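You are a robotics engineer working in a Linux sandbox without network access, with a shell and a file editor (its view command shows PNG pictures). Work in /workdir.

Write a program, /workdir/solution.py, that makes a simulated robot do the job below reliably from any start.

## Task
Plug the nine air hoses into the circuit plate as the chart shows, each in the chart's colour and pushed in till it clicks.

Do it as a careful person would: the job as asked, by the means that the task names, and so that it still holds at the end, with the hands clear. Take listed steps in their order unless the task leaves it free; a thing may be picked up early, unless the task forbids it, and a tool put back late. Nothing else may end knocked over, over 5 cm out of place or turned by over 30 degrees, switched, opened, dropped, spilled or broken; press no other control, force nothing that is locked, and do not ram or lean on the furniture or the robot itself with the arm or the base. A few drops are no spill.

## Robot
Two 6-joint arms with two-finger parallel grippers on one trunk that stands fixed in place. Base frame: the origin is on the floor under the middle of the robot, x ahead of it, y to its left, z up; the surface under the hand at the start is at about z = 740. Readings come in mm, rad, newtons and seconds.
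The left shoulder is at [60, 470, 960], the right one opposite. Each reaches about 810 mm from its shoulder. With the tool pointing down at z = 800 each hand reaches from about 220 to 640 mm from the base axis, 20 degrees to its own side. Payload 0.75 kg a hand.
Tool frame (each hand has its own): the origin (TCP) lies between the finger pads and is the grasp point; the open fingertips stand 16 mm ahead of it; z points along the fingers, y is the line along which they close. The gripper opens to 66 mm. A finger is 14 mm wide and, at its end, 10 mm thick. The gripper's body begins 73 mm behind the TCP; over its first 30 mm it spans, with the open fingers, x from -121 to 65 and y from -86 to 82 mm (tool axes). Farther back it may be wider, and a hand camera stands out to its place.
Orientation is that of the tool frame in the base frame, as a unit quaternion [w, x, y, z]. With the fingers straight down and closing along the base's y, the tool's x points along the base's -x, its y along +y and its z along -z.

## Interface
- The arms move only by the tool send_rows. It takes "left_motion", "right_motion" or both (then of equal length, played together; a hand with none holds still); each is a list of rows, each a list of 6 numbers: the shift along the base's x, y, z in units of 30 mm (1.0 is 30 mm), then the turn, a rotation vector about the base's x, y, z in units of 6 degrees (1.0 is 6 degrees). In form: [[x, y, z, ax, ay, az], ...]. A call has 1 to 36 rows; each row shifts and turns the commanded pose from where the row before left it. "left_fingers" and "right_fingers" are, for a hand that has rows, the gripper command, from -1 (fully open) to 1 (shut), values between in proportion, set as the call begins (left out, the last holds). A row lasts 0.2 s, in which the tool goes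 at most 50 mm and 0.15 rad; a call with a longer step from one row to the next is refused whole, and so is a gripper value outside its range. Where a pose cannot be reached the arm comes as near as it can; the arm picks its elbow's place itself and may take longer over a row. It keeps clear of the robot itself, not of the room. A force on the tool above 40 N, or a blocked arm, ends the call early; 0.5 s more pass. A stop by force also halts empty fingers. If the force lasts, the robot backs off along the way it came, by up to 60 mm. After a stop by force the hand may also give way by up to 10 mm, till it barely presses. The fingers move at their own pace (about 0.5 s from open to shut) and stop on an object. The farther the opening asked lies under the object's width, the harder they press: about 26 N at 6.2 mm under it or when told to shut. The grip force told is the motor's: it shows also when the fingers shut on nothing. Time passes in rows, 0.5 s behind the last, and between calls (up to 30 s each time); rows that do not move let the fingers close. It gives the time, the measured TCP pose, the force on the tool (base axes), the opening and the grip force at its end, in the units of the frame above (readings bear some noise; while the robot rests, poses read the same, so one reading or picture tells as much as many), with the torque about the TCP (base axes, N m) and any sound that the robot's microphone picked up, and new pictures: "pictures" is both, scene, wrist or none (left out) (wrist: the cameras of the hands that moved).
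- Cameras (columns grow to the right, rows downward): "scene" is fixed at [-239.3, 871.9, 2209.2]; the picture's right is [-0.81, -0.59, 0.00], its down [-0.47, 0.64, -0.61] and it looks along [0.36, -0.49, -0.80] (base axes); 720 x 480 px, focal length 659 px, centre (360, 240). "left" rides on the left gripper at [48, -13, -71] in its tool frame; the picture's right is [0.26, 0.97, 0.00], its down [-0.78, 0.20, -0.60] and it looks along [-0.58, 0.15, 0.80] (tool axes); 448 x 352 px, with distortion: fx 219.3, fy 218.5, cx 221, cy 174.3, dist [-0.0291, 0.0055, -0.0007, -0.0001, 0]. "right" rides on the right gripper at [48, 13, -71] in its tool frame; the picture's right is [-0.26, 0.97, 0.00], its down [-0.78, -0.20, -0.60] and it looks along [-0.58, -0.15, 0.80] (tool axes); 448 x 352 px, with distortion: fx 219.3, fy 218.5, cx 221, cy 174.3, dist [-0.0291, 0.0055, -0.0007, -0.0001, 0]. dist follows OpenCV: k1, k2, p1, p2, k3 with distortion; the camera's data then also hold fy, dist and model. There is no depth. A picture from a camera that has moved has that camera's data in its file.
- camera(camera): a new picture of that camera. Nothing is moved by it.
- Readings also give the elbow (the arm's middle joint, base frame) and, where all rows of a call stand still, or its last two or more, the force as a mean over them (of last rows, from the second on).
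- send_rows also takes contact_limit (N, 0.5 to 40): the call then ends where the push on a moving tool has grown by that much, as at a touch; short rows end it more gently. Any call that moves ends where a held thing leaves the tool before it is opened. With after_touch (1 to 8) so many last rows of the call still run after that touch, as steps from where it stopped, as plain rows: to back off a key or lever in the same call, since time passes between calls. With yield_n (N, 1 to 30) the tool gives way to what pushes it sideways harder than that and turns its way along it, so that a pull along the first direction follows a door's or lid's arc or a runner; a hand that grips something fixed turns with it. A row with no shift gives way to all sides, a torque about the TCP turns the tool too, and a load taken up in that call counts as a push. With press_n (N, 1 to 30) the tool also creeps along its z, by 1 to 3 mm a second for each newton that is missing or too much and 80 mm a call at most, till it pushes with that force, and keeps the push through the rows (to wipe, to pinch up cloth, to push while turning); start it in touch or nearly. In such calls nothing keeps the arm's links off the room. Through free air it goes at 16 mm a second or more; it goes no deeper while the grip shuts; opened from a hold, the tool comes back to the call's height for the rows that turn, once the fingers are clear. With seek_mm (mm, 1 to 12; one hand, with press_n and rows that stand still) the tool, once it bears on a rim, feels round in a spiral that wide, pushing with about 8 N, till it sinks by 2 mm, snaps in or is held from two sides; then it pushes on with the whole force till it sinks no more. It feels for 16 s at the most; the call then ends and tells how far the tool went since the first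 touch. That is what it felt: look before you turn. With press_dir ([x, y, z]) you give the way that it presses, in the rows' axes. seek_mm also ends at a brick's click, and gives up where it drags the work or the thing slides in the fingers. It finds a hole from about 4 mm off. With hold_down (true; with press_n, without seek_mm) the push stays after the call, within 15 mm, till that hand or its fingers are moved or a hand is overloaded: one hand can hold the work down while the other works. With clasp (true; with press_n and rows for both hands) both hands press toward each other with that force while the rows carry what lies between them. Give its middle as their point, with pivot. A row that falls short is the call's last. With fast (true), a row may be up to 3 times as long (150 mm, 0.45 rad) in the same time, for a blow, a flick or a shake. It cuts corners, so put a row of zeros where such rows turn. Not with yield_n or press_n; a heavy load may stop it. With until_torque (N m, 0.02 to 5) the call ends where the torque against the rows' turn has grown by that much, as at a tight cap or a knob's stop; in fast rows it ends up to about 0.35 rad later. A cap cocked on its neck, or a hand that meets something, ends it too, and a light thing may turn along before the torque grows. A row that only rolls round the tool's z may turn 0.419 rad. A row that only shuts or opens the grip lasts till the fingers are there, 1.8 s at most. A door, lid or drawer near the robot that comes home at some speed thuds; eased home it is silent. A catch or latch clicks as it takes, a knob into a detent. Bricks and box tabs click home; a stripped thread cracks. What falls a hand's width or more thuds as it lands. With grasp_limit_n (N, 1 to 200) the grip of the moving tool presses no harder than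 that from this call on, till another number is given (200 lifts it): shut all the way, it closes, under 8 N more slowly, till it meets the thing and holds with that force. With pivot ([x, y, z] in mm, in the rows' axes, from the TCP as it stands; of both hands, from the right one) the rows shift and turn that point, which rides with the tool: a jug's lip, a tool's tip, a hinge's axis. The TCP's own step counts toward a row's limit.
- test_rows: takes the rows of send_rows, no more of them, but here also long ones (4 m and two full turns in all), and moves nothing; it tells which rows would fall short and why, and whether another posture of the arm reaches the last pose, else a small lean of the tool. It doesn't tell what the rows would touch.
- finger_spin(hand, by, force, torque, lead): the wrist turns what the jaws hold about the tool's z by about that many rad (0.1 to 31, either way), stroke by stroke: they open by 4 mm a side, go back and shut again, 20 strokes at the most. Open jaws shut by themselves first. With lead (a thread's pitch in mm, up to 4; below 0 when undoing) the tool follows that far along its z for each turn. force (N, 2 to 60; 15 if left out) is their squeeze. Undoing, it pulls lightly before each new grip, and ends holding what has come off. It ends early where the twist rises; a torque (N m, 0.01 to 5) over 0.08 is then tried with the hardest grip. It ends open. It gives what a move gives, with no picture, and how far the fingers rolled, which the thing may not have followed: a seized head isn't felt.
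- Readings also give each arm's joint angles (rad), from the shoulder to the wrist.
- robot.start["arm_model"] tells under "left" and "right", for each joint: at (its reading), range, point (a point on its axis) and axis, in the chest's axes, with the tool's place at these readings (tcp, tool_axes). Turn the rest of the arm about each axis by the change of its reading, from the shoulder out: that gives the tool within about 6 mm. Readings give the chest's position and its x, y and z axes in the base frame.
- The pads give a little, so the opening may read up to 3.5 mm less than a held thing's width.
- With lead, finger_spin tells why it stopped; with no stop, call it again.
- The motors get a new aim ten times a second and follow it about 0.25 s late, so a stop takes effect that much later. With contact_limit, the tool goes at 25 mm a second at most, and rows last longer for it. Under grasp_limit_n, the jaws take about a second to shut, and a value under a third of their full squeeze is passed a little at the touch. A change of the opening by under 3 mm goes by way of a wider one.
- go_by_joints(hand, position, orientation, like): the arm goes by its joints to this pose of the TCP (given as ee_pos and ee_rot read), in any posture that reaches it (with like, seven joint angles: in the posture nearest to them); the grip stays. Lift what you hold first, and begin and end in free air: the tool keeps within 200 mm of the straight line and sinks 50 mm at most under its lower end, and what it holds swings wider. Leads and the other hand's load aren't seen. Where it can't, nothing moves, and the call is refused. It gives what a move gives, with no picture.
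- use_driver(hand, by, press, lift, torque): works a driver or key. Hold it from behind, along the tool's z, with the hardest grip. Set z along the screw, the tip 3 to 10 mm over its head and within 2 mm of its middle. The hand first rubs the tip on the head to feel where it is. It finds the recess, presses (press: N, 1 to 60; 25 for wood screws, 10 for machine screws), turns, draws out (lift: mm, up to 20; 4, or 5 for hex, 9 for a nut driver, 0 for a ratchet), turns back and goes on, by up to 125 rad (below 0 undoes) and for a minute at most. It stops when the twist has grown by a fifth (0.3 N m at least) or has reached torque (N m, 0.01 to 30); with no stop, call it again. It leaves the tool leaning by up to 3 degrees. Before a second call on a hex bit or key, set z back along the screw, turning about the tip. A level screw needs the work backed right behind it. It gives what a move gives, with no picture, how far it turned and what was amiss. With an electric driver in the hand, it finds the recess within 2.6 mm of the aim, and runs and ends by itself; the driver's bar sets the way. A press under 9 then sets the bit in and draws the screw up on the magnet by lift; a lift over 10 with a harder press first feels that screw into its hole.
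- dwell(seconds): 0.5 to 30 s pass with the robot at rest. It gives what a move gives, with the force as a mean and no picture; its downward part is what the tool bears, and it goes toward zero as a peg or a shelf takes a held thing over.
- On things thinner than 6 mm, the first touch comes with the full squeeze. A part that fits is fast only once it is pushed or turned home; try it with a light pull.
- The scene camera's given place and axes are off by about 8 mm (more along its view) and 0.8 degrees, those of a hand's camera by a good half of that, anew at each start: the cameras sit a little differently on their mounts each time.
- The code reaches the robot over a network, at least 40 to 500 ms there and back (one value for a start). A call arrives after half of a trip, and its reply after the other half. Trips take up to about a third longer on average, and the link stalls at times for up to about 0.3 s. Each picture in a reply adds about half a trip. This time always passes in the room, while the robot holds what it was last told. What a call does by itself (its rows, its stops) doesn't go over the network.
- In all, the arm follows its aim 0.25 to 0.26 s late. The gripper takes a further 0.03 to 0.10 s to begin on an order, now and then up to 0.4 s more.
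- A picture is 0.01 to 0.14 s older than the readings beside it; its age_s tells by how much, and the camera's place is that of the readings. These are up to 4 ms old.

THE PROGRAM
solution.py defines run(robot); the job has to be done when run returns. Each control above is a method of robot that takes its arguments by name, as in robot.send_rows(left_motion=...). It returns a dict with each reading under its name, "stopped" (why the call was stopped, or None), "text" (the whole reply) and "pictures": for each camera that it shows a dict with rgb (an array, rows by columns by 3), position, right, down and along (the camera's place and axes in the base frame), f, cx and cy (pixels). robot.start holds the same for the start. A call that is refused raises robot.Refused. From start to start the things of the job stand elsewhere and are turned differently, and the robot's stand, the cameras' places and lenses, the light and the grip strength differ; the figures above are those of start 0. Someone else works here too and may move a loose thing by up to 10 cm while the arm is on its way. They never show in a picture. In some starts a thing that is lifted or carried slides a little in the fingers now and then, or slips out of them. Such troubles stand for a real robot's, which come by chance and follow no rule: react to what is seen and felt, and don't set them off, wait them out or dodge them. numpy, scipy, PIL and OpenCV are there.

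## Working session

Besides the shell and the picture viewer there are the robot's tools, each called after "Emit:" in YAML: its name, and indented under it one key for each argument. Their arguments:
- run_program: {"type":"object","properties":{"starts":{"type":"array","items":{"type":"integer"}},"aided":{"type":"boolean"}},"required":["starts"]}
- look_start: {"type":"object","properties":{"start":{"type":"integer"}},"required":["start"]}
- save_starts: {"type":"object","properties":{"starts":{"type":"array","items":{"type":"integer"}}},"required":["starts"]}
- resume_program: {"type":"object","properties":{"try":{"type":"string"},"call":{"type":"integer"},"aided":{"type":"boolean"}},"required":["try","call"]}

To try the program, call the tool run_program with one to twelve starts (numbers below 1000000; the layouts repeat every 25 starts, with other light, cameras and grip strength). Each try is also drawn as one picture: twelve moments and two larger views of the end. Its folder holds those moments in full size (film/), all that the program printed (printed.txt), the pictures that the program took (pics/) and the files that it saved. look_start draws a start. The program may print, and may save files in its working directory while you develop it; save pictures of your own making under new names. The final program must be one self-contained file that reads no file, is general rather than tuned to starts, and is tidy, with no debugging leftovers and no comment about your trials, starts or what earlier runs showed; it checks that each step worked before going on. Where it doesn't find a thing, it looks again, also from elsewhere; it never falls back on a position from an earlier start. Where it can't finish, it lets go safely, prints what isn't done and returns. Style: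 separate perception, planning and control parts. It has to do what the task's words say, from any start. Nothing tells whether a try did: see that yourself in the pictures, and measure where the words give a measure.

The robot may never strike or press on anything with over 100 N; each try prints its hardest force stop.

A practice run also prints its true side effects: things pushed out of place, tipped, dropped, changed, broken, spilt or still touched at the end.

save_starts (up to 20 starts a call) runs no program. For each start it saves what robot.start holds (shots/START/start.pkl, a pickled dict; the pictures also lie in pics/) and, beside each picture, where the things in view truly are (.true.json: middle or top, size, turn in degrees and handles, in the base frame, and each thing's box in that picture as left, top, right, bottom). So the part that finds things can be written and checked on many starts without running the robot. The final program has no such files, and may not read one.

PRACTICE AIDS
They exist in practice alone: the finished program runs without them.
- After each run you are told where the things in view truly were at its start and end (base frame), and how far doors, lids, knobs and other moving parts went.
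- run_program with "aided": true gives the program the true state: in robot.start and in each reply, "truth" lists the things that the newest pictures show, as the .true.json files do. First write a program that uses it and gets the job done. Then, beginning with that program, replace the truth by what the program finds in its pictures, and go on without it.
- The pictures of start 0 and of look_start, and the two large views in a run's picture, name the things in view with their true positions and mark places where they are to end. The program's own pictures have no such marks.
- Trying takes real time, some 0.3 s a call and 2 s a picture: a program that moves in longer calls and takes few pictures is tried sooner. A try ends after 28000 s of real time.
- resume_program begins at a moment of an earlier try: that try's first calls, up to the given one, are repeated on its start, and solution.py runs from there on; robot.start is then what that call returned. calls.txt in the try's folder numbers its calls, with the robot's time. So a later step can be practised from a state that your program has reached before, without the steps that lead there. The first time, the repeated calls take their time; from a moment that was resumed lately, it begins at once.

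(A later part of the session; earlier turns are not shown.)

Emit:
run_program:
  starts: [51,52,55,57,58,59,60,68,73,75]

```text
start 51: the program ran to its end; ended at 1426 s after 689 calls; force stops 0; side effects: none; picture: runs/023_start51/film.png
truly, at the start (base frame, mm): air hose middle [479.0, 370.0, 743.0]; hose plug middle [339.0, 410.0, 747.0], turned -106.0 degrees; hose plug middle [618.0, 329.0, 747.0], turned -106.0 degrees; air hose middle [520.0, 197.0, 743.0]; hose plug middle [375.0, 193.0, 747.0], turned -88.0 degrees; hose plug middle [665.0, 201.0, 747.0], turned -88.0 degrees; air hose middle [462.0, 281.0, 743.0]; hose plug middle [317.0, 273.0, 747.0], turned -87.0 degrees; hose plug middle [607.0, 289.0, 747.0], turned -87.0 degrees; air hose middle [429.0, 245.0, 743.0]; hose plug middle [309.0, 242.0, 747.0], turned -89.0 degrees; hose plug middle [549.0, 248.0, 747.0], turned -89.0 degrees; air hose middle [348.0, 234.0, 745.0]; hose plug middle [235.0, 210.0, 747.0], turned -92.0 degrees; hose plug middle [443.0, 304.0, 748.0], turned -42.0 degrees; air hose middle [364.0, -322.0, 743.0]
truly, at the end (base frame, mm): air hose middle [345.0, -84.0, 844.0]; hose plug middle [294.0, -70.0, 806.0], turned 40.0 degrees; hose plug middle [361.0, -70.0, 805.0], turned -15.0 degrees; air hose middle [357.0, -169.0, 866.0]; hose plug middle [293.0, -113.0, 805.0], turned -118.0 degrees; hose plug middle [398.0, -242.0, 806.0], turned 135.0 degrees; air hose middle [286.0, 11.0, 881.0]; hose plug middle [293.0, -29.0, 805.0], turned -8.0 degrees; hose plug middle [293.0, 64.0, 806.0], turned -4.0 degrees; air hose middle [391.0, -173.0, 871.0]; hose plug middle [400.0, -198.0, 806.0], turned 30.0 degrees; hose plug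 middle [374.0, -135.0, 805.0], turned 47.0 degrees; air hose middle [356.0, 23.0, 870.0]; hose plug middle [374.0, -7.0, 805.0], turned -49.0 degrees; hose plug middle [337.0, 64.0, 805.0], turned 34.0 degrees; air hose middle [449.0, -100.0, 864.0]
207 Setback: no way found to lift the hose
393 Setback: no way found to lift the hose
689 All nine hoses are plugged in.

start 52: the simulator could not run this start; take another

start 55: the program ran to its end; ended at 1390 s after 688 calls; force stops 0; side effects: none; picture: runs/023_start55/film.png
truly, at the start (base frame, mm): air hose middle [492.0, 344.0, 746.0]; hose plug middle [348.0, 363.0, 747.0], turned -85.0 degrees; hose plug middle [637.0, 337.0, 747.0], turned 92.0 degrees; air hose middle [416.0, 343.0, 745.0]; hose plug middle [274.0, 334.0, 747.0], turned -93.0 degrees; hose plug middle [550.0, 396.0, 747.0], turned -62.0 degrees; air hose middle [482.0, 253.0, 743.0]; hose plug middle [337.0, 267.0, 747.0], turned -95.0 degrees; hose plug middle [627.0, 240.0, 747.0], turned -96.0 degrees; air hose middle [444.0, 237.0, 744.0]; hose plug middle [326.0, 216.0, 747.0], turned -81.0 degrees; hose plug middle [559.0, 271.0, 748.0], turned -65.0 degrees; air hose middle [407.0, 173.0, 743.0]; hose plug middle [286.0, 169.0, 747.0], turned -88.0 degrees; hose plug middle [527.0, 176.0, 747.0], turned -88.0 degrees; air hose middle [431.0, -327.0, 743.0]
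truly, at the end (base frame, mm): air hose middle [341.0, -82.0, 825.0]; hose plug middle [293.0, -70.0, 805.0], turned -95.0 degrees; hose plug middle [362.0, -71.0, 806.0], turned 100.0 degrees; air hose middle [295.0, 9.0, 881.0]; hose plug middle [293.0, 64.0, 806.0], turned 64.0 degrees; air hose middle [363.0, -173.0, 863.0]; hose plug middle [398.0, -242.0, 806.0], turned -79.0 degrees; hose plug middle [293.0, -113.0, 805.0], turned 89.0 degrees; air hose middle [361.0, 27.0, 871.0]; hose plug middle [337.0, 64.0, 805.0], turned -145.0 degrees; hose plug middle [374.0, -6.0, 805.0], turned 157.0 degrees; air hose middle [397.0, -171.0, 870.0]; hose plug middle [399.0, -198.0, 806.0], turned -38.0 degrees; hose plug middle [374.0, -134.0, 805.0], turned 45.0 degrees; air hose middle [487.0, 109.0, 837.0]; hose plug middle [449.0, 104.0, 806.0], turned -68.0 degrees
198 Setback: no way found to lift the hose
688 All nine hoses are plugged in.

start 57: the program ran to its end; ended at 1304 s after 558 calls; force stops 7, the hardest at 40 N; side effects: air yellow1 b is still touched; air blue2 hose is still touched; air yellow1 hose is still touched; picture: runs/023_start57/film.png
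truly, at the start (base frame, mm): air hose middle [515.0, 292.0, 743.0]; hose plug middle [370.0, 287.0, 747.0], turned -91.0 degrees; hose plug middle [660.0, 301.0, 747.0], turned -88.0 degrees; air hose middle [426.0, 300.0, 743.0]; hose plug middle [288.0, 255.0, 747.0], turned -72.0 degrees; hose plug middle [564.0, 344.0, 747.0], turned -72.0 degrees; air hose middle [526.0, 214.0, 743.0]; hose plug middle [382.0, 228.0, 747.0], turned -96.0 degrees; hose plug middle [671.0, 199.0, 747.0], turned -96.0 degrees; air hose middle [437.0, 180.0, 743.0]; hose plug middle [317.0, 173.0, 747.0], turned -87.0 degrees; hose plug middle [557.0, 187.0, 747.0], turned -87.0 degrees; air hose middle [464.0, 137.0, 743.0]; hose plug middle [344.0, 140.0, 747.0], turned -91.0 degrees; hose plug middle [584.0, 135.0, 747.0], turned -91.0 degrees; air hose middle [409.0, -378.0, 743.0]
truly, at the end (base frame, mm): air hose middle [406.0, -114.0, 828.0]; hose plug middle [343.0, -120.0, 805.0], turned -114.0 degrees; hose plug middle [411.0, -121.0, 805.0], turned -143.0 degrees; air hose middle [313.0, -48.0, 872.0]; hose plug middle [342.0, -78.0, 808.0], turned -35.0 degrees; hose plug middle [342.0, 12.0, 806.0], turned 20.0 degrees; air hose middle [526.0, 214.0, 743.0]; hose plug middle [382.0, 228.0, 747.0], turned -96.0 degrees; hose plug middle [671.0, 199.0, 747.0], turned -96.0 degrees; air hose middle [431.0, -153.0, 892.0]; hose plug middle [425.0, -183.0, 805.0], turned -59.0 degrees; hose plug middle [393.0, -140.0, 868.0], turned 105.0 degrees; air hose middle [418.0, -27.0, 868.0]; hose plug middle [388.0, 14.0, 805.0], turned -147.0 degrees; hose plug middle [424.0, -57.0, 805.0], turned 151.0 degrees; air hose middle [502.0, -148.0, 861.0]
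160 Setback: no way found to lift the hose
219 Setback: no way found to lift the hose
432 Setback: the right arm cannot reach [ 216. -222.  862.]
436 Setback: a move has failed: stopped in row 13 (right hand): the force on the too
536 Setback: a move has failed: stopped in row 8 (left hand): the force on the tool 
540 Setback: a move has failed: stopped in row 8 (left hand): the force on the tool 
543 Setback: the plug has shifted in the fingers
548 Setback: a move has failed: stopped in row 2 (left hand): the force on the tool 
551 Setback: a move has failed: stopped in row 7 (left hand): the force on the tool 
555 Setback: a move has failed: stopped in row 8 (left hand): the force on the tool 
558 Setback: a move has failed: stopped in row 7 (left hand): the force on the tool

start 58: the program ran to its end; ended at 2207 s after 933 calls; force stops 0; side effects: none; picture: runs/023_start58/film.png
truly, at the start (base frame, mm): air hose middle [547.0, 321.0, 743.0]; hose plug middle [402.0, 328.0, 747.0], turned -93.0 degrees; hose plug middle [692.0, 313.0, 747.0], turned -93.0 degrees; air hose middle [501.0, 274.0, 743.0]; hose plug middle [356.0, 290.0, 747.0], turned -96.0 degrees; hose plug middle [645.0, 258.0, 747.0], turned -96.0 degrees; air hose middle [490.0, 232.0, 743.0]; hose plug middle [346.0, 246.0, 747.0], turned -96.0 degrees; hose plug middle [635.0, 218.0, 747.0], turned -96.0 degrees; air hose middle [464.0, 198.0, 743.0]; hose plug middle [344.0, 212.0, 747.0], turned -97.0 degrees; hose plug middle [583.0, 184.0, 747.0], turned -97.0 degrees; air hose middle [460.0, 145.0, 743.0]; hose plug middle [340.0, 153.0, 747.0], turned -94.0 degrees; hose plug middle [580.0, 137.0, 747.0], turned -94.0 degrees; air hose middle [452.0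, -356.0, 743.0]
truly, at the end (base frame, mm): air hose middle [376.0, -85.0, 815.0]; hose plug middle [392.0, -163.0, 805.0], turned -15.0 degrees; hose plug middle [303.0, -76.0, 747.0], turned -54.0 degrees; air hose middle [447.0, -120.0, 879.0]; hose plug middle [461.0, -121.0, 806.0], turned -1.0 degrees; hose plug middle [392.0, -120.0, 805.0], turned 71.0 degrees; air hose middle [395.0, -51.0, 877.0]; hose plug middle [393.0, -79.0, 805.0], turned -41.0 degrees; air hose middle [462.0, -25.0, 870.0]; hose plug middle [475.0, -56.0, 805.0], turned -46.0 degrees; air hose middle [502.0, -233.0, 835.0]; hose plug middle [476.0, -185.0, 806.0], turned 49.0 degrees; hose plug middle [498.0, -248.0, 805.0], turned 2.0 degrees; air hose middle [527.0, -48.0, 868.0]; hose plug middle [502.0, -96.0, 806.0], turned -44.0 degrees; air hose middle [533.0, -192.0, 844.0]
163 Setback: no way found to lift the hose
309 Setback: the plug has shifted in the fingers
716 Setback: a move has failed: the way is out of reach
726 Setback: a move has failed: the way is out of reach
734 Setback: the right arm cannot reach [ 284. -171.  818.]
743 Setback: a move has failed: the way is out of reach
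786 Setback: no way found to take the loose blue hose
822 Setback: no way found to take the loose blue hose
858 Setback: no way found to take the loose blue hose
894 Setback: no way found to take the loose blue hose
930 Setback: no way found to take the loose blue hose

start 59: the simulator could not run this start; take another

start 60: the program ran to its end; ended at 1674 s after 796 calls; force stops 5, the hardest at 40 N; side effects: none; picture: runs/023_start60/film.png
truly, at the start (base frame, mm): air hose middle [529.0, 296.0, 743.0]; hose plug middle [384.0, 294.0, 747.0], turned -89.0 degrees; hose plug middle [674.0, 297.0, 747.0], turned -89.0 degrees; air hose middle [452.0, 284.0, 743.0]; hose plug middle [307.0, 286.0, 747.0], turned -91.0 degrees; hose plug middle [597.0, 281.0, 747.0], turned -91.0 degrees; air hose middle [559.0, 201.0, 743.0]; hose plug middle [415.0, 221.0, 747.0], turned -98.0 degrees; hose plug middle [702.0, 181.0, 747.0], turned -98.0 degrees; air hose middle [460.0, 181.0, 743.0]; hose plug middle [340.0, 178.0, 747.0], turned -88.0 degrees; hose plug middle [580.0, 184.0, 747.0], turned -88.0 degrees; air hose middle [464.0, 132.0, 743.0]; hose plug middle [344.0, 141.0, 747.0], turned -94.0 degrees; hose plug middle [584.0, 123.0, 747.0], turned -94.0 degrees; air hose middle [436.0, -376.0, 743.0]
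truly, at the end (base frame, mm): air hose middle [297.0, -21.0, 799.0]; hose plug middle [280.0, 56.0, 747.0], turned 4.0 degrees; hose plug middle [342.0, 12.0, 806.0], turned 24.0 degrees; air hose middle [420.0, -218.0, 833.0]; hose plug middle [404.0, -316.0, 772.0], turned 23.0 degrees; hose plug middle [411.0, -122.0, 811.0], turned 61.0 degrees; air hose middle [418.0, -229.0, 843.0]; hose plug middle [448.0, -292.0, 805.0], turned -111.0 degrees; hose plug middle [344.0, -163.0, 805.0], turned 170.0 degrees; air hose middle [417.0, -31.0, 868.0]; hose plug middle [425.0, -57.0, 805.0], turned -73.0 degrees; hose plug middle [388.0, 13.0, 806.0], turned 36.0 degrees; air hose middle [448.0, -235.0, 825.0]; hose plug middle [448.0, -247.0, 806.0], turned -175.0 degrees; hose plug middle [426.0, -185.0, 805.0], turned 154.0 degrees; air hose middle [509.0, -159.0, 836.0]
147 Setback: no way found to lift the hose
162 Setback: the fingers have missed the plug
233 Setback: no way found to lift the hose
559 Setback: a move has failed: stopped in row 8 (left hand): the force on the tool 
563 Setback: a move has failed: stopped in row 8 (left hand): the force on the tool 
605 Setback: a move has failed: stopped in row 6 (left hand): the force on the tool 
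610 Setback: a move has failed: stopped in row 4 (left hand): the force on the tool 
612 Setback: a move has failed: stopped in row 6 (left hand): the force on the tool 
676 Setback: a move has failed: the way is out of reach
759 Setback: no way found to take the loose blue hose
795 Setback: no way found to take the loose blue hose

start 68: the program ran to its end; ended at 1204 s after 627 calls; force stops 0; side effects: none; picture: runs/023_start68/film.png
truly, at the start (base frame, mm): air hose middle [590.0, 353.0, 743.0]; hose plug middle [468.0, 430.0, 747.0], turned -124.0 degrees; hose plug middle [726.0, 317.0, 747.0], turned -85.0 degrees; air hose middle [484.0, 356.0, 744.0]; hose plug middle [345.0, 316.0, 747.0], turned -76.0 degrees; hose plug middle [625.0, 388.0, 747.0], turned -83.0 degrees; air hose middle [548.0, 250.0, 744.0]; hose plug middle [405.0, 278.0, 747.0], turned -97.0 degrees; hose plug middle [692.0, 238.0, 747.0], turned -87.0 degrees; air hose middle [513.0, 256.0, 743.0]; hose plug middle [399.0, 219.0, 747.0], turned -78.0 degrees; hose plug middle [627.0, 290.0, 747.0], turned -79.0 degrees; air hose middle [465.0, 182.0, 743.0]; hose plug middle [346.0, 168.0, 747.0], turned -83.0 degrees; hose plug middle [585.0, 196.0, 747.0], turned -83.0 degrees; air hose middle [459.0, -311.0, 743.0]
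truly, at the end (base frame, mm): air hose middle [406.0, 12.0, 881.0]; hose plug middle [392.0, 64.0, 805.0], turned -140.0 degrees; hose plug middle [393.0, -28.0, 805.0], turned -161.0 degrees; air hose middle [441.0, -66.0, 880.0]; hose plug middle [461.0, -71.0, 805.0], turned -71.0 degrees; hose plug middle [392.0, -71.0, 805.0], turned 137.0 degrees; air hose middle [449.0, -175.0, 867.0]; hose plug middle [498.0, -242.0, 805.0], turned 138.0 degrees; hose plug middle [392.0, -112.0, 805.0], turned -112.0 degrees; air hose middle [477.0, 28.0, 863.0]; hose plug middle [437.0, 64.0, 805.0], turned -138.0 degrees; hose plug middle [474.0, -6.0, 805.0], turned 128.0 degrees; air hose middle [516.0, -163.0, 855.0]; hose plug middle [475.0, -135.0, 805.0], turned 22.0 degrees; hose plug middle [500.0, -198.0, 805.0], turned 105.0 degrees; air hose middle [546.0, -16.0, 859.0]
130 Setback: the fingers have missed the plug
413 Setback: no way found to lift the hose
486 Setback: the fingers have missed the plug
627 All nine hoses are plugged in.

start 73: the program ran to its end; ended at 1321 s after 706 calls; force stops 0; side effects: none; picture: runs/023_start73/film.png
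truly, at the start (base frame, mm): air hose middle [474.0, 374.0, 743.0]; hose plug middle [329.0, 373.0, 747.0], turned -90.0 degrees; hose plug middle [619.0, 374.0, 747.0], turned -90.0 degrees; air hose middle [465.0, 321.0, 743.0]; hose plug middle [320.0, 329.0, 747.0], turned -93.0 degrees; hose plug middle [610.0, 312.0, 747.0], turned -93.0 degrees; air hose middle [489.0, 254.0, 743.0]; hose plug middle [345.0, 267.0, 747.0], turned -95.0 degrees; hose plug middle [634.0, 240.0, 747.0], turned -96.0 degrees; air hose middle [440.0, 206.0, 744.0]; hose plug middle [329.0, 161.0, 747.0], turned -62.0 degrees; hose plug middle [556.0, 232.0, 747.0], turned -86.0 degrees; air hose middle [363.0, 214.0, 743.0]; hose plug middle [245.0, 236.0, 747.0], turned -101.0 degrees; hose plug middle [482.0, 192.0, 747.0], turned -100.0 degrees; air hose middle [481.0, -350.0, 746.0]
truly, at the end (base frame, mm): air hose middle [363.0, -171.0, 867.0]; hose plug middle [293.0, -113.0, 805.0], turned -110.0 degrees; hose plug middle [399.0, -241.0, 805.0], turned 131.0 degrees; air hose middle [288.0, 12.0, 881.0]; hose plug middle [293.0, -29.0, 805.0], turned -16.0 degrees; hose plug middle [293.0, 64.0, 806.0], turned 4.0 degrees; air hose middle [345.0, -83.0, 834.0]; hose plug middle [293.0, -70.0, 805.0], turned -34.0 degrees; hose plug middle [361.0, -70.0, 805.0], turned 31.0 degrees; air hose middle [384.0, -176.0, 868.0]; hose plug middle [399.0, -198.0, 805.0], turned -173.0 degrees; hose plug middle [375.0, -134.0, 805.0], turned 165.0 degrees; air hose middle [372.0, 28.0, 867.0]; hose plug middle [375.0, -6.0, 805.0], turned -55.0 degrees; hose plug middle [338.0, 63.0, 805.0], turned 34.0 degrees; air hose middle [444.0, -15.0, 862.0]
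143 Setback: no way found to lift the hose
706 All nine hoses are plugged in.

start 75: the program ran to its end; ended at 2077 s after 1064 calls; force stops 5, the hardest at 42 N; side effects: none; picture: runs/023_start75/film.png
truly, at the start (base frame, mm): air hose middle [443.0, 358.0, 743.0]; hose plug middle [298.0, 351.0, 747.0], turned -87.0 degrees; hose plug middle [588.0, 365.0, 747.0], turned -87.0 degrees; air hose middle [397.0, 312.0, 743.0]; hose plug middle [252.0, 307.0, 747.0], turned -88.0 degrees; hose plug middle [542.0, 316.0, 747.0], turned -88.0 degrees; air hose middle [457.0, 256.0, 743.0]; hose plug middle [315.0, 284.0, 747.0], turned -101.0 degrees; hose plug middle [600.0, 228.0, 747.0], turned -101.0 degrees; air hose middle [395.0, 214.0, 743.0]; hose plug middle [275.0, 211.0, 747.0], turned -89.0 degrees; hose plug middle [515.0, 217.0, 747.0], turned -89.0 degrees; air hose middle [395.0, 175.0, 743.0]; hose plug middle [274.0, 176.0, 747.0], turned -90.0 degrees; hose plug middle [515.0, 175.0, 747.0], turned -90.0 degrees; air hose middle [363.0, -332.0, 743.0]
truly, at the end (base frame, mm): air hose middle [353.0, -82.0, 828.0]; hose plug middle [293.0, -70.0, 805.0], turned -17.0 degrees; hose plug middle [361.0, -70.0, 805.0], turned 30.0 degrees; air hose middle [269.0, 4.0, 824.0]; hose plug middle [293.0, -28.0, 808.0], turned -11.0 degrees; hose plug middle [248.0, -57.0, 747.0], turned -3.0 degrees; air hose middle [364.0, -173.0, 864.0]; hose plug middle [398.0, -242.0, 805.0], turned -76.0 degrees; hose plug middle [293.0, -113.0, 805.0], turned 84.0 degrees; air hose middle [364.0, 25.0, 871.0]; hose plug middle [375.0, -5.0, 805.0], turned -51.0 degrees; hose plug middle [338.0, 63.0, 805.0], turned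 34.0 degrees; air hose middle [399.0, -185.0, 826.0]; hose plug middle [399.0, -197.0, 805.0], turned -168.0 degrees; hose plug middle [375.0, -135.0, 806.0], turned 154.0 degrees; air hose middle [451.0, -96.0, 861.0]
203 Setback: no way found to lift the hose
237 Setback: the plug has shifted in the fingers
453 Setback: a move has failed: the way is out of reach
509 Setback: the plug has shifted in the fingers
615 Setback: the plug has shifted in the fingers
727 Setback: a move has failed: stopped in row 13 (left hand): the force on the tool
882 Setback: the fingers have missed the plug
929 Setback: the fingers have missed the plug
976 Setback: the fingers have missed the plug
1023 Setback: the fingers have missed the plug
1063 Setback: no way found to take the loose blue hose
```

```bash
cd /workdir; for s in 57 58 60 75; do echo "== $s"; grep -nE "TROUBLE|SEATED|Traceback|reach|pop|thud|>> begin" runs/023_start$s/log.txt | sed -E 's/\[[^]]*\]//g; s/ +/ /g; s/send_rows t=[0-9.]+//; s/hand out of reach, approached as far as the arm can//' | cut -c1-165 | awk '/begin yellow/{f=1} f' | head -42; done
```

```text
== 57
442: # >> begin yellow ('S2', 'V14')
513: # SEATED S2 left 0 
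538: # SEATED V14 right 0 
544: # >> begin blue ('P1', 'S1')
609: # SEATED P1 right 0 
631: # SEATED S1 left 0 
637: # >> begin blue ('P2', 'V1')
730: # SEATED P2 right 0 
742: # TROUBLE Setback: the right arm cannot reach 
748: # TROUBLE Setback: a move has failed: stopped in row 13 (right hand): the force on the tool passed its limit at 40 N (the readings are from after the stop); the
794: # SEATED V1 right 0 
800: # >> begin yellow ('R2', 'V12')
893: # SEATED V12 right 0 
925: # TROUBLE Setback: a move has failed: stopped in row 8 (left hand): the force on the tool passed its limit at 40 N (the readings are from after the stop); the c
931: # TROUBLE Setback: a move has failed: stopped in row 8 (left hand): the force on the tool passed its limit at 40 N (the readings are from after the stop); the c
939: # TROUBLE Setback: the plug has shifted in the fingers
946: # TROUBLE Setback: a move has failed: stopped in row 2 (left hand): the force on the tool passed its limit at 40 N (the readings are from after the stop); the c
952: # TROUBLE Setback: a move has failed: stopped in row 7 (left hand): the force on the tool passed its limit at 40 N (the readings are from after the stop); the c
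958: # TROUBLE Setback: a move has failed: stopped in row 8 (left hand): the force on the tool passed its limit at 40 N (the readings are from after the stop); the c
964: # TROUBLE Setback: a move has failed: stopped in row 7 (left hand): the force on the tool passed its limit at 40 N (the readings are from after the stop); the c
== 58
660: # >> begin yellow ('S2', 'V14')
727: # SEATED S2 left 0 
760: # SEATED V14 right 1 
766: # >> begin blue ('P1', 'S1')
828: # SEATED P1 right 0 
852: # SEATED S1 left 0 
858: # >> begin blue ('P2', 'V1')
922: # SEATED P2 left 0 
945: # SEATED V1 right 0 
951: # >> begin yellow ('R2', 'V12')
1046: # SEATED V12 right 0 
1106:636  right n=19 p= F= w=12.6 {'right ': "row 13 (row 13: the arm can't take that pose from this posture; short by 4.0 mm and 0.052 rad)"}
1124: # SEATED R2 right 0 
1130: # >> begin blue ('P3', 'R1')
1232: # SEATED P3 right 1 
1244:715  right n=36 p= F= w=66.2 {'right ': "row 8 (row 8: the arm would meet the robot's body; short by 3.0 mm and 0.017 rad)"}
1246: # TROUBLE Setback: a move has failed: the way is out of reach
1259:725  right n=13 p= F= w=66.2 {'right ': "row 9 (row 9: the arm would meet the robot's body; short by 12.0 mm and 0.105 rad)"}
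1261: # TROUBLE Setback: a move has failed: the way is out of reach
1274: # TROUBLE Setback: the right arm cannot reach 
1286:742  right n=13 p= F= w=66.2 {'right ': "row 9 (row 9: the arm would meet the robot's body; short by 12.0 mm and 0.105 rad)"}
1288: # TROUBLE Setback: a move has failed: the way is out of reach
1298:751  left n=17 p= F= w=25.7 {'heard': 'thud'}
1337: # TROUBLE Setback: no way found to take the loose blue hose
1378: # TROUBLE Setback: no way found to take the loose blue hose
1419: # TROUBLE Setback: no way found to take the loose blue hose
1460: # TROUBLE Setback: no way found to take the loose blue hose
1501: # TROUBLE Setback: no way found to take the loose blue hose
== 60
463: # >> begin yellow ('S2', 'V14')
534: # SEATED S2 left 0 
559: # SEATED V14 right 0 
565: # >> begin blue ('P1', 'S1')
629: # SEATED P1 right 0 
651: # SEATED S1 left 0 
657: # >> begin blue ('P2', 'V1')
747: # SEATED P2 right 0 
795: # SEATED V1 right 0 
801: # >> begin yellow ('R2', 'V12')
918: # SEATED V12 right 2 
954: # TROUBLE Setback: a move has failed: stopped in row 8 (left hand): the force on the tool passed its limit at 40 N (the readings are from after the stop) (hand 
960: # TROUBLE Setback: a move has failed: stopped in row 8 (left hand): the force on the tool passed its limit at 40 N (the readings are from after the stop) (hand 
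968:567  right n=7 p= F= w=12.4 {'heard': 'pop'}
1022: # SEATED R2 right 3 
1028: # >> begin blue ('P3', 'R1')
1033: # TROUBLE Setback: a move has failed: stopped in row 6 (left hand): the force on the tool passed its limit at 40 N (the readings are from after the stop); the 
1040: # TROUBLE Setback: a move has failed: stopped in row 4 (left hand): the force on the tool passed its limit at 40 N (the readings are from after the stop); the 
1043:611  left n=22 p= F= w=65.7 {'left_fingers': -1.0} stopped in row 6 (left hand): the force on the tool passed its limit at 40 N (the readings are from after the
1045: # TROUBLE Setback: a move has failed: stopped in row 6 (left hand): the force on the tool passed its limit at 40 N (the readings are from after the stop); the 
1050:616  left n=17 p= F= w=65.7 {'heard': 'thud'}
1141: # SEATED P3 right 0 
1150:673  right n=16 p= F= w=65.8 {'right_fingers': -1.0} {'right ': "row 15 (row 15: the arm would meet the robot's body; short by 6.0 mm and 0.017 rad)"}
1151:674  right n=24 p= F= w=65.8 {'right ': "row 6 (row 6: the arm can't take that pose from this posture; short by 10.0 mm and 0.035 rad)"}
1154: # TROUBLE Setback: a move has failed: the way is out of reach
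1212: # SEATED R1 right 1 
1231: # >> begin blue ('P1', 'S1')
1273: # TROUBLE Setback: no way found to take the loose blue hose
1317: # TROUBLE Setback: no way found to take the loose blue hose
== 75
439: # >> begin yellow ('S2', 'V14')
539: # SEATED S2 left 0 
575: # SEATED V14 right 1 
581: # >> begin blue ('P1', 'S1')
645: # SEATED P1 right 0 
671: # SEATED S1 left 0 
677: # >> begin blue ('P2', 'V1')
774: # SEATED P2 right 0 
786:452  right n=10 p= F= w=65.5 {'right ': "row 7 (row 7: the arm would meet the robot's body; short by 4.0 mm and 0.035 rad)"}
788: # TROUBLE Setback: a move has failed: the way is out of reach
883: # TROUBLE Setback: the plug has shifted in the fingers
1065: # TROUBLE Setback: the plug has shifted in the fingers
1131: # SEATED V1 right 0 
1137: # >> begin yellow ('R2', 'V12')
1250: # SEATED V12 right 1 
1258:726  left n=13 p= F= w=3.2 stopped in row 13 (left hand): the force on the tool passed its limit at 40 N (the readings are from after the {'heard': 'pop'}
1260: # TROUBLE Setback: a move has failed: stopped in row 13 (left hand): the force on the tool passed its limit at 40 N (the readings are from after the stop); the
1291:744  right n=22 p= F= w=12.7 {'right ': "row 16 (row 16: the arm can't take that pose from this posture; short by 9.0 mm and 0.087 rad)"}
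1309: # SEATED R2 right 0 
1315: # >> begin blue ('P3', 'R1')
1406: # SEATED R1 right 0 
1454: # SEATED P3 right 0 
1473: # >> begin blue ('P1', 'S1')
1517: # TROUBLE Setback: the fingers have missed the plug
1577:928  right n=4 p= F= w=28.9 stopped in row 4 (right hand): the force on the tool passed its limit at 42 N (the readings are from after the {'right ': "row 4 (ro
1581: # TROUBLE Setback: the fingers have missed the plug
1640:975  right n=4 p= F= w=27.7 stopped in row 4 (right hand): the force on the tool passed its limit at 40 N (the readings are from after the {'right ': "row 3 (ro
1644: # TROUBLE Setback: the fingers have missed the plug
1708: # TROUBLE Setback: the fingers have missed the plug
1756: # TROUBLE Setback: no way found to take the loose blue hose
```

```bash
cd /workdir; ls; wc -l src/*.py; ls dev | head -80; ls runs | tail -15
```

```text
__pycache__
dev
pics
runs
shots
solution.py
src
start0
v
   236 src/a_geometry.py
   284 src/b_ports.py
   236 src/c_plugs.py
   601 src/d_plan.py
   246 src/e_control.py
   545 src/f_job.py
  2148 total
D.pkl
ba.py
ba0.pkl
ba1.pkl
ba14.pkl
ba2.pkl
ba20.pkl
ba8.pkl
base.py
body.pkl
cal0.pkl
cal1.pkl
cal14.pkl
cal2.pkl
cal20.pkl
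cal8.pkl
d_plan_old.py
e1.py
e2.py
e3.py
e4.py
e5.py
ed.py
err.py
err2.py
last_solution.py
layouts.pkl
lg.sh
lib.py
mk.sh
mont.py
order_0_46.pkl
order_0_54.pkl
order_1_54.pkl
order_2_54.pkl
order_3_54.pkl
order_4_54.pkl
play.py
rec.py
src_018
src_020
t1.py
t10.py
t11.py
t12.py
t13.py
t14.py
t15.py
t16.py
t17.py
t18.py
t19.py
t2.py
t20.py
t21.py
t22.py
t23.py
t24.py
t25.py
t26.py
t27.py
t28.py
t29.py
t3.py
t30.py
t31.py
t32.py
t33.py
t34.py
t35.py
t36.py
t37.py
t4.py
t5.py
t6.py
t7.py
t8.py
t9.py
v1.py
v2.py
020_start0
021_start50
021_start54
021_start59
022_start50
023_start51
023_start52
023_start55
023_start57
023_start58
023_start59
023_start60
023_start68
023_start73
023_start75
```

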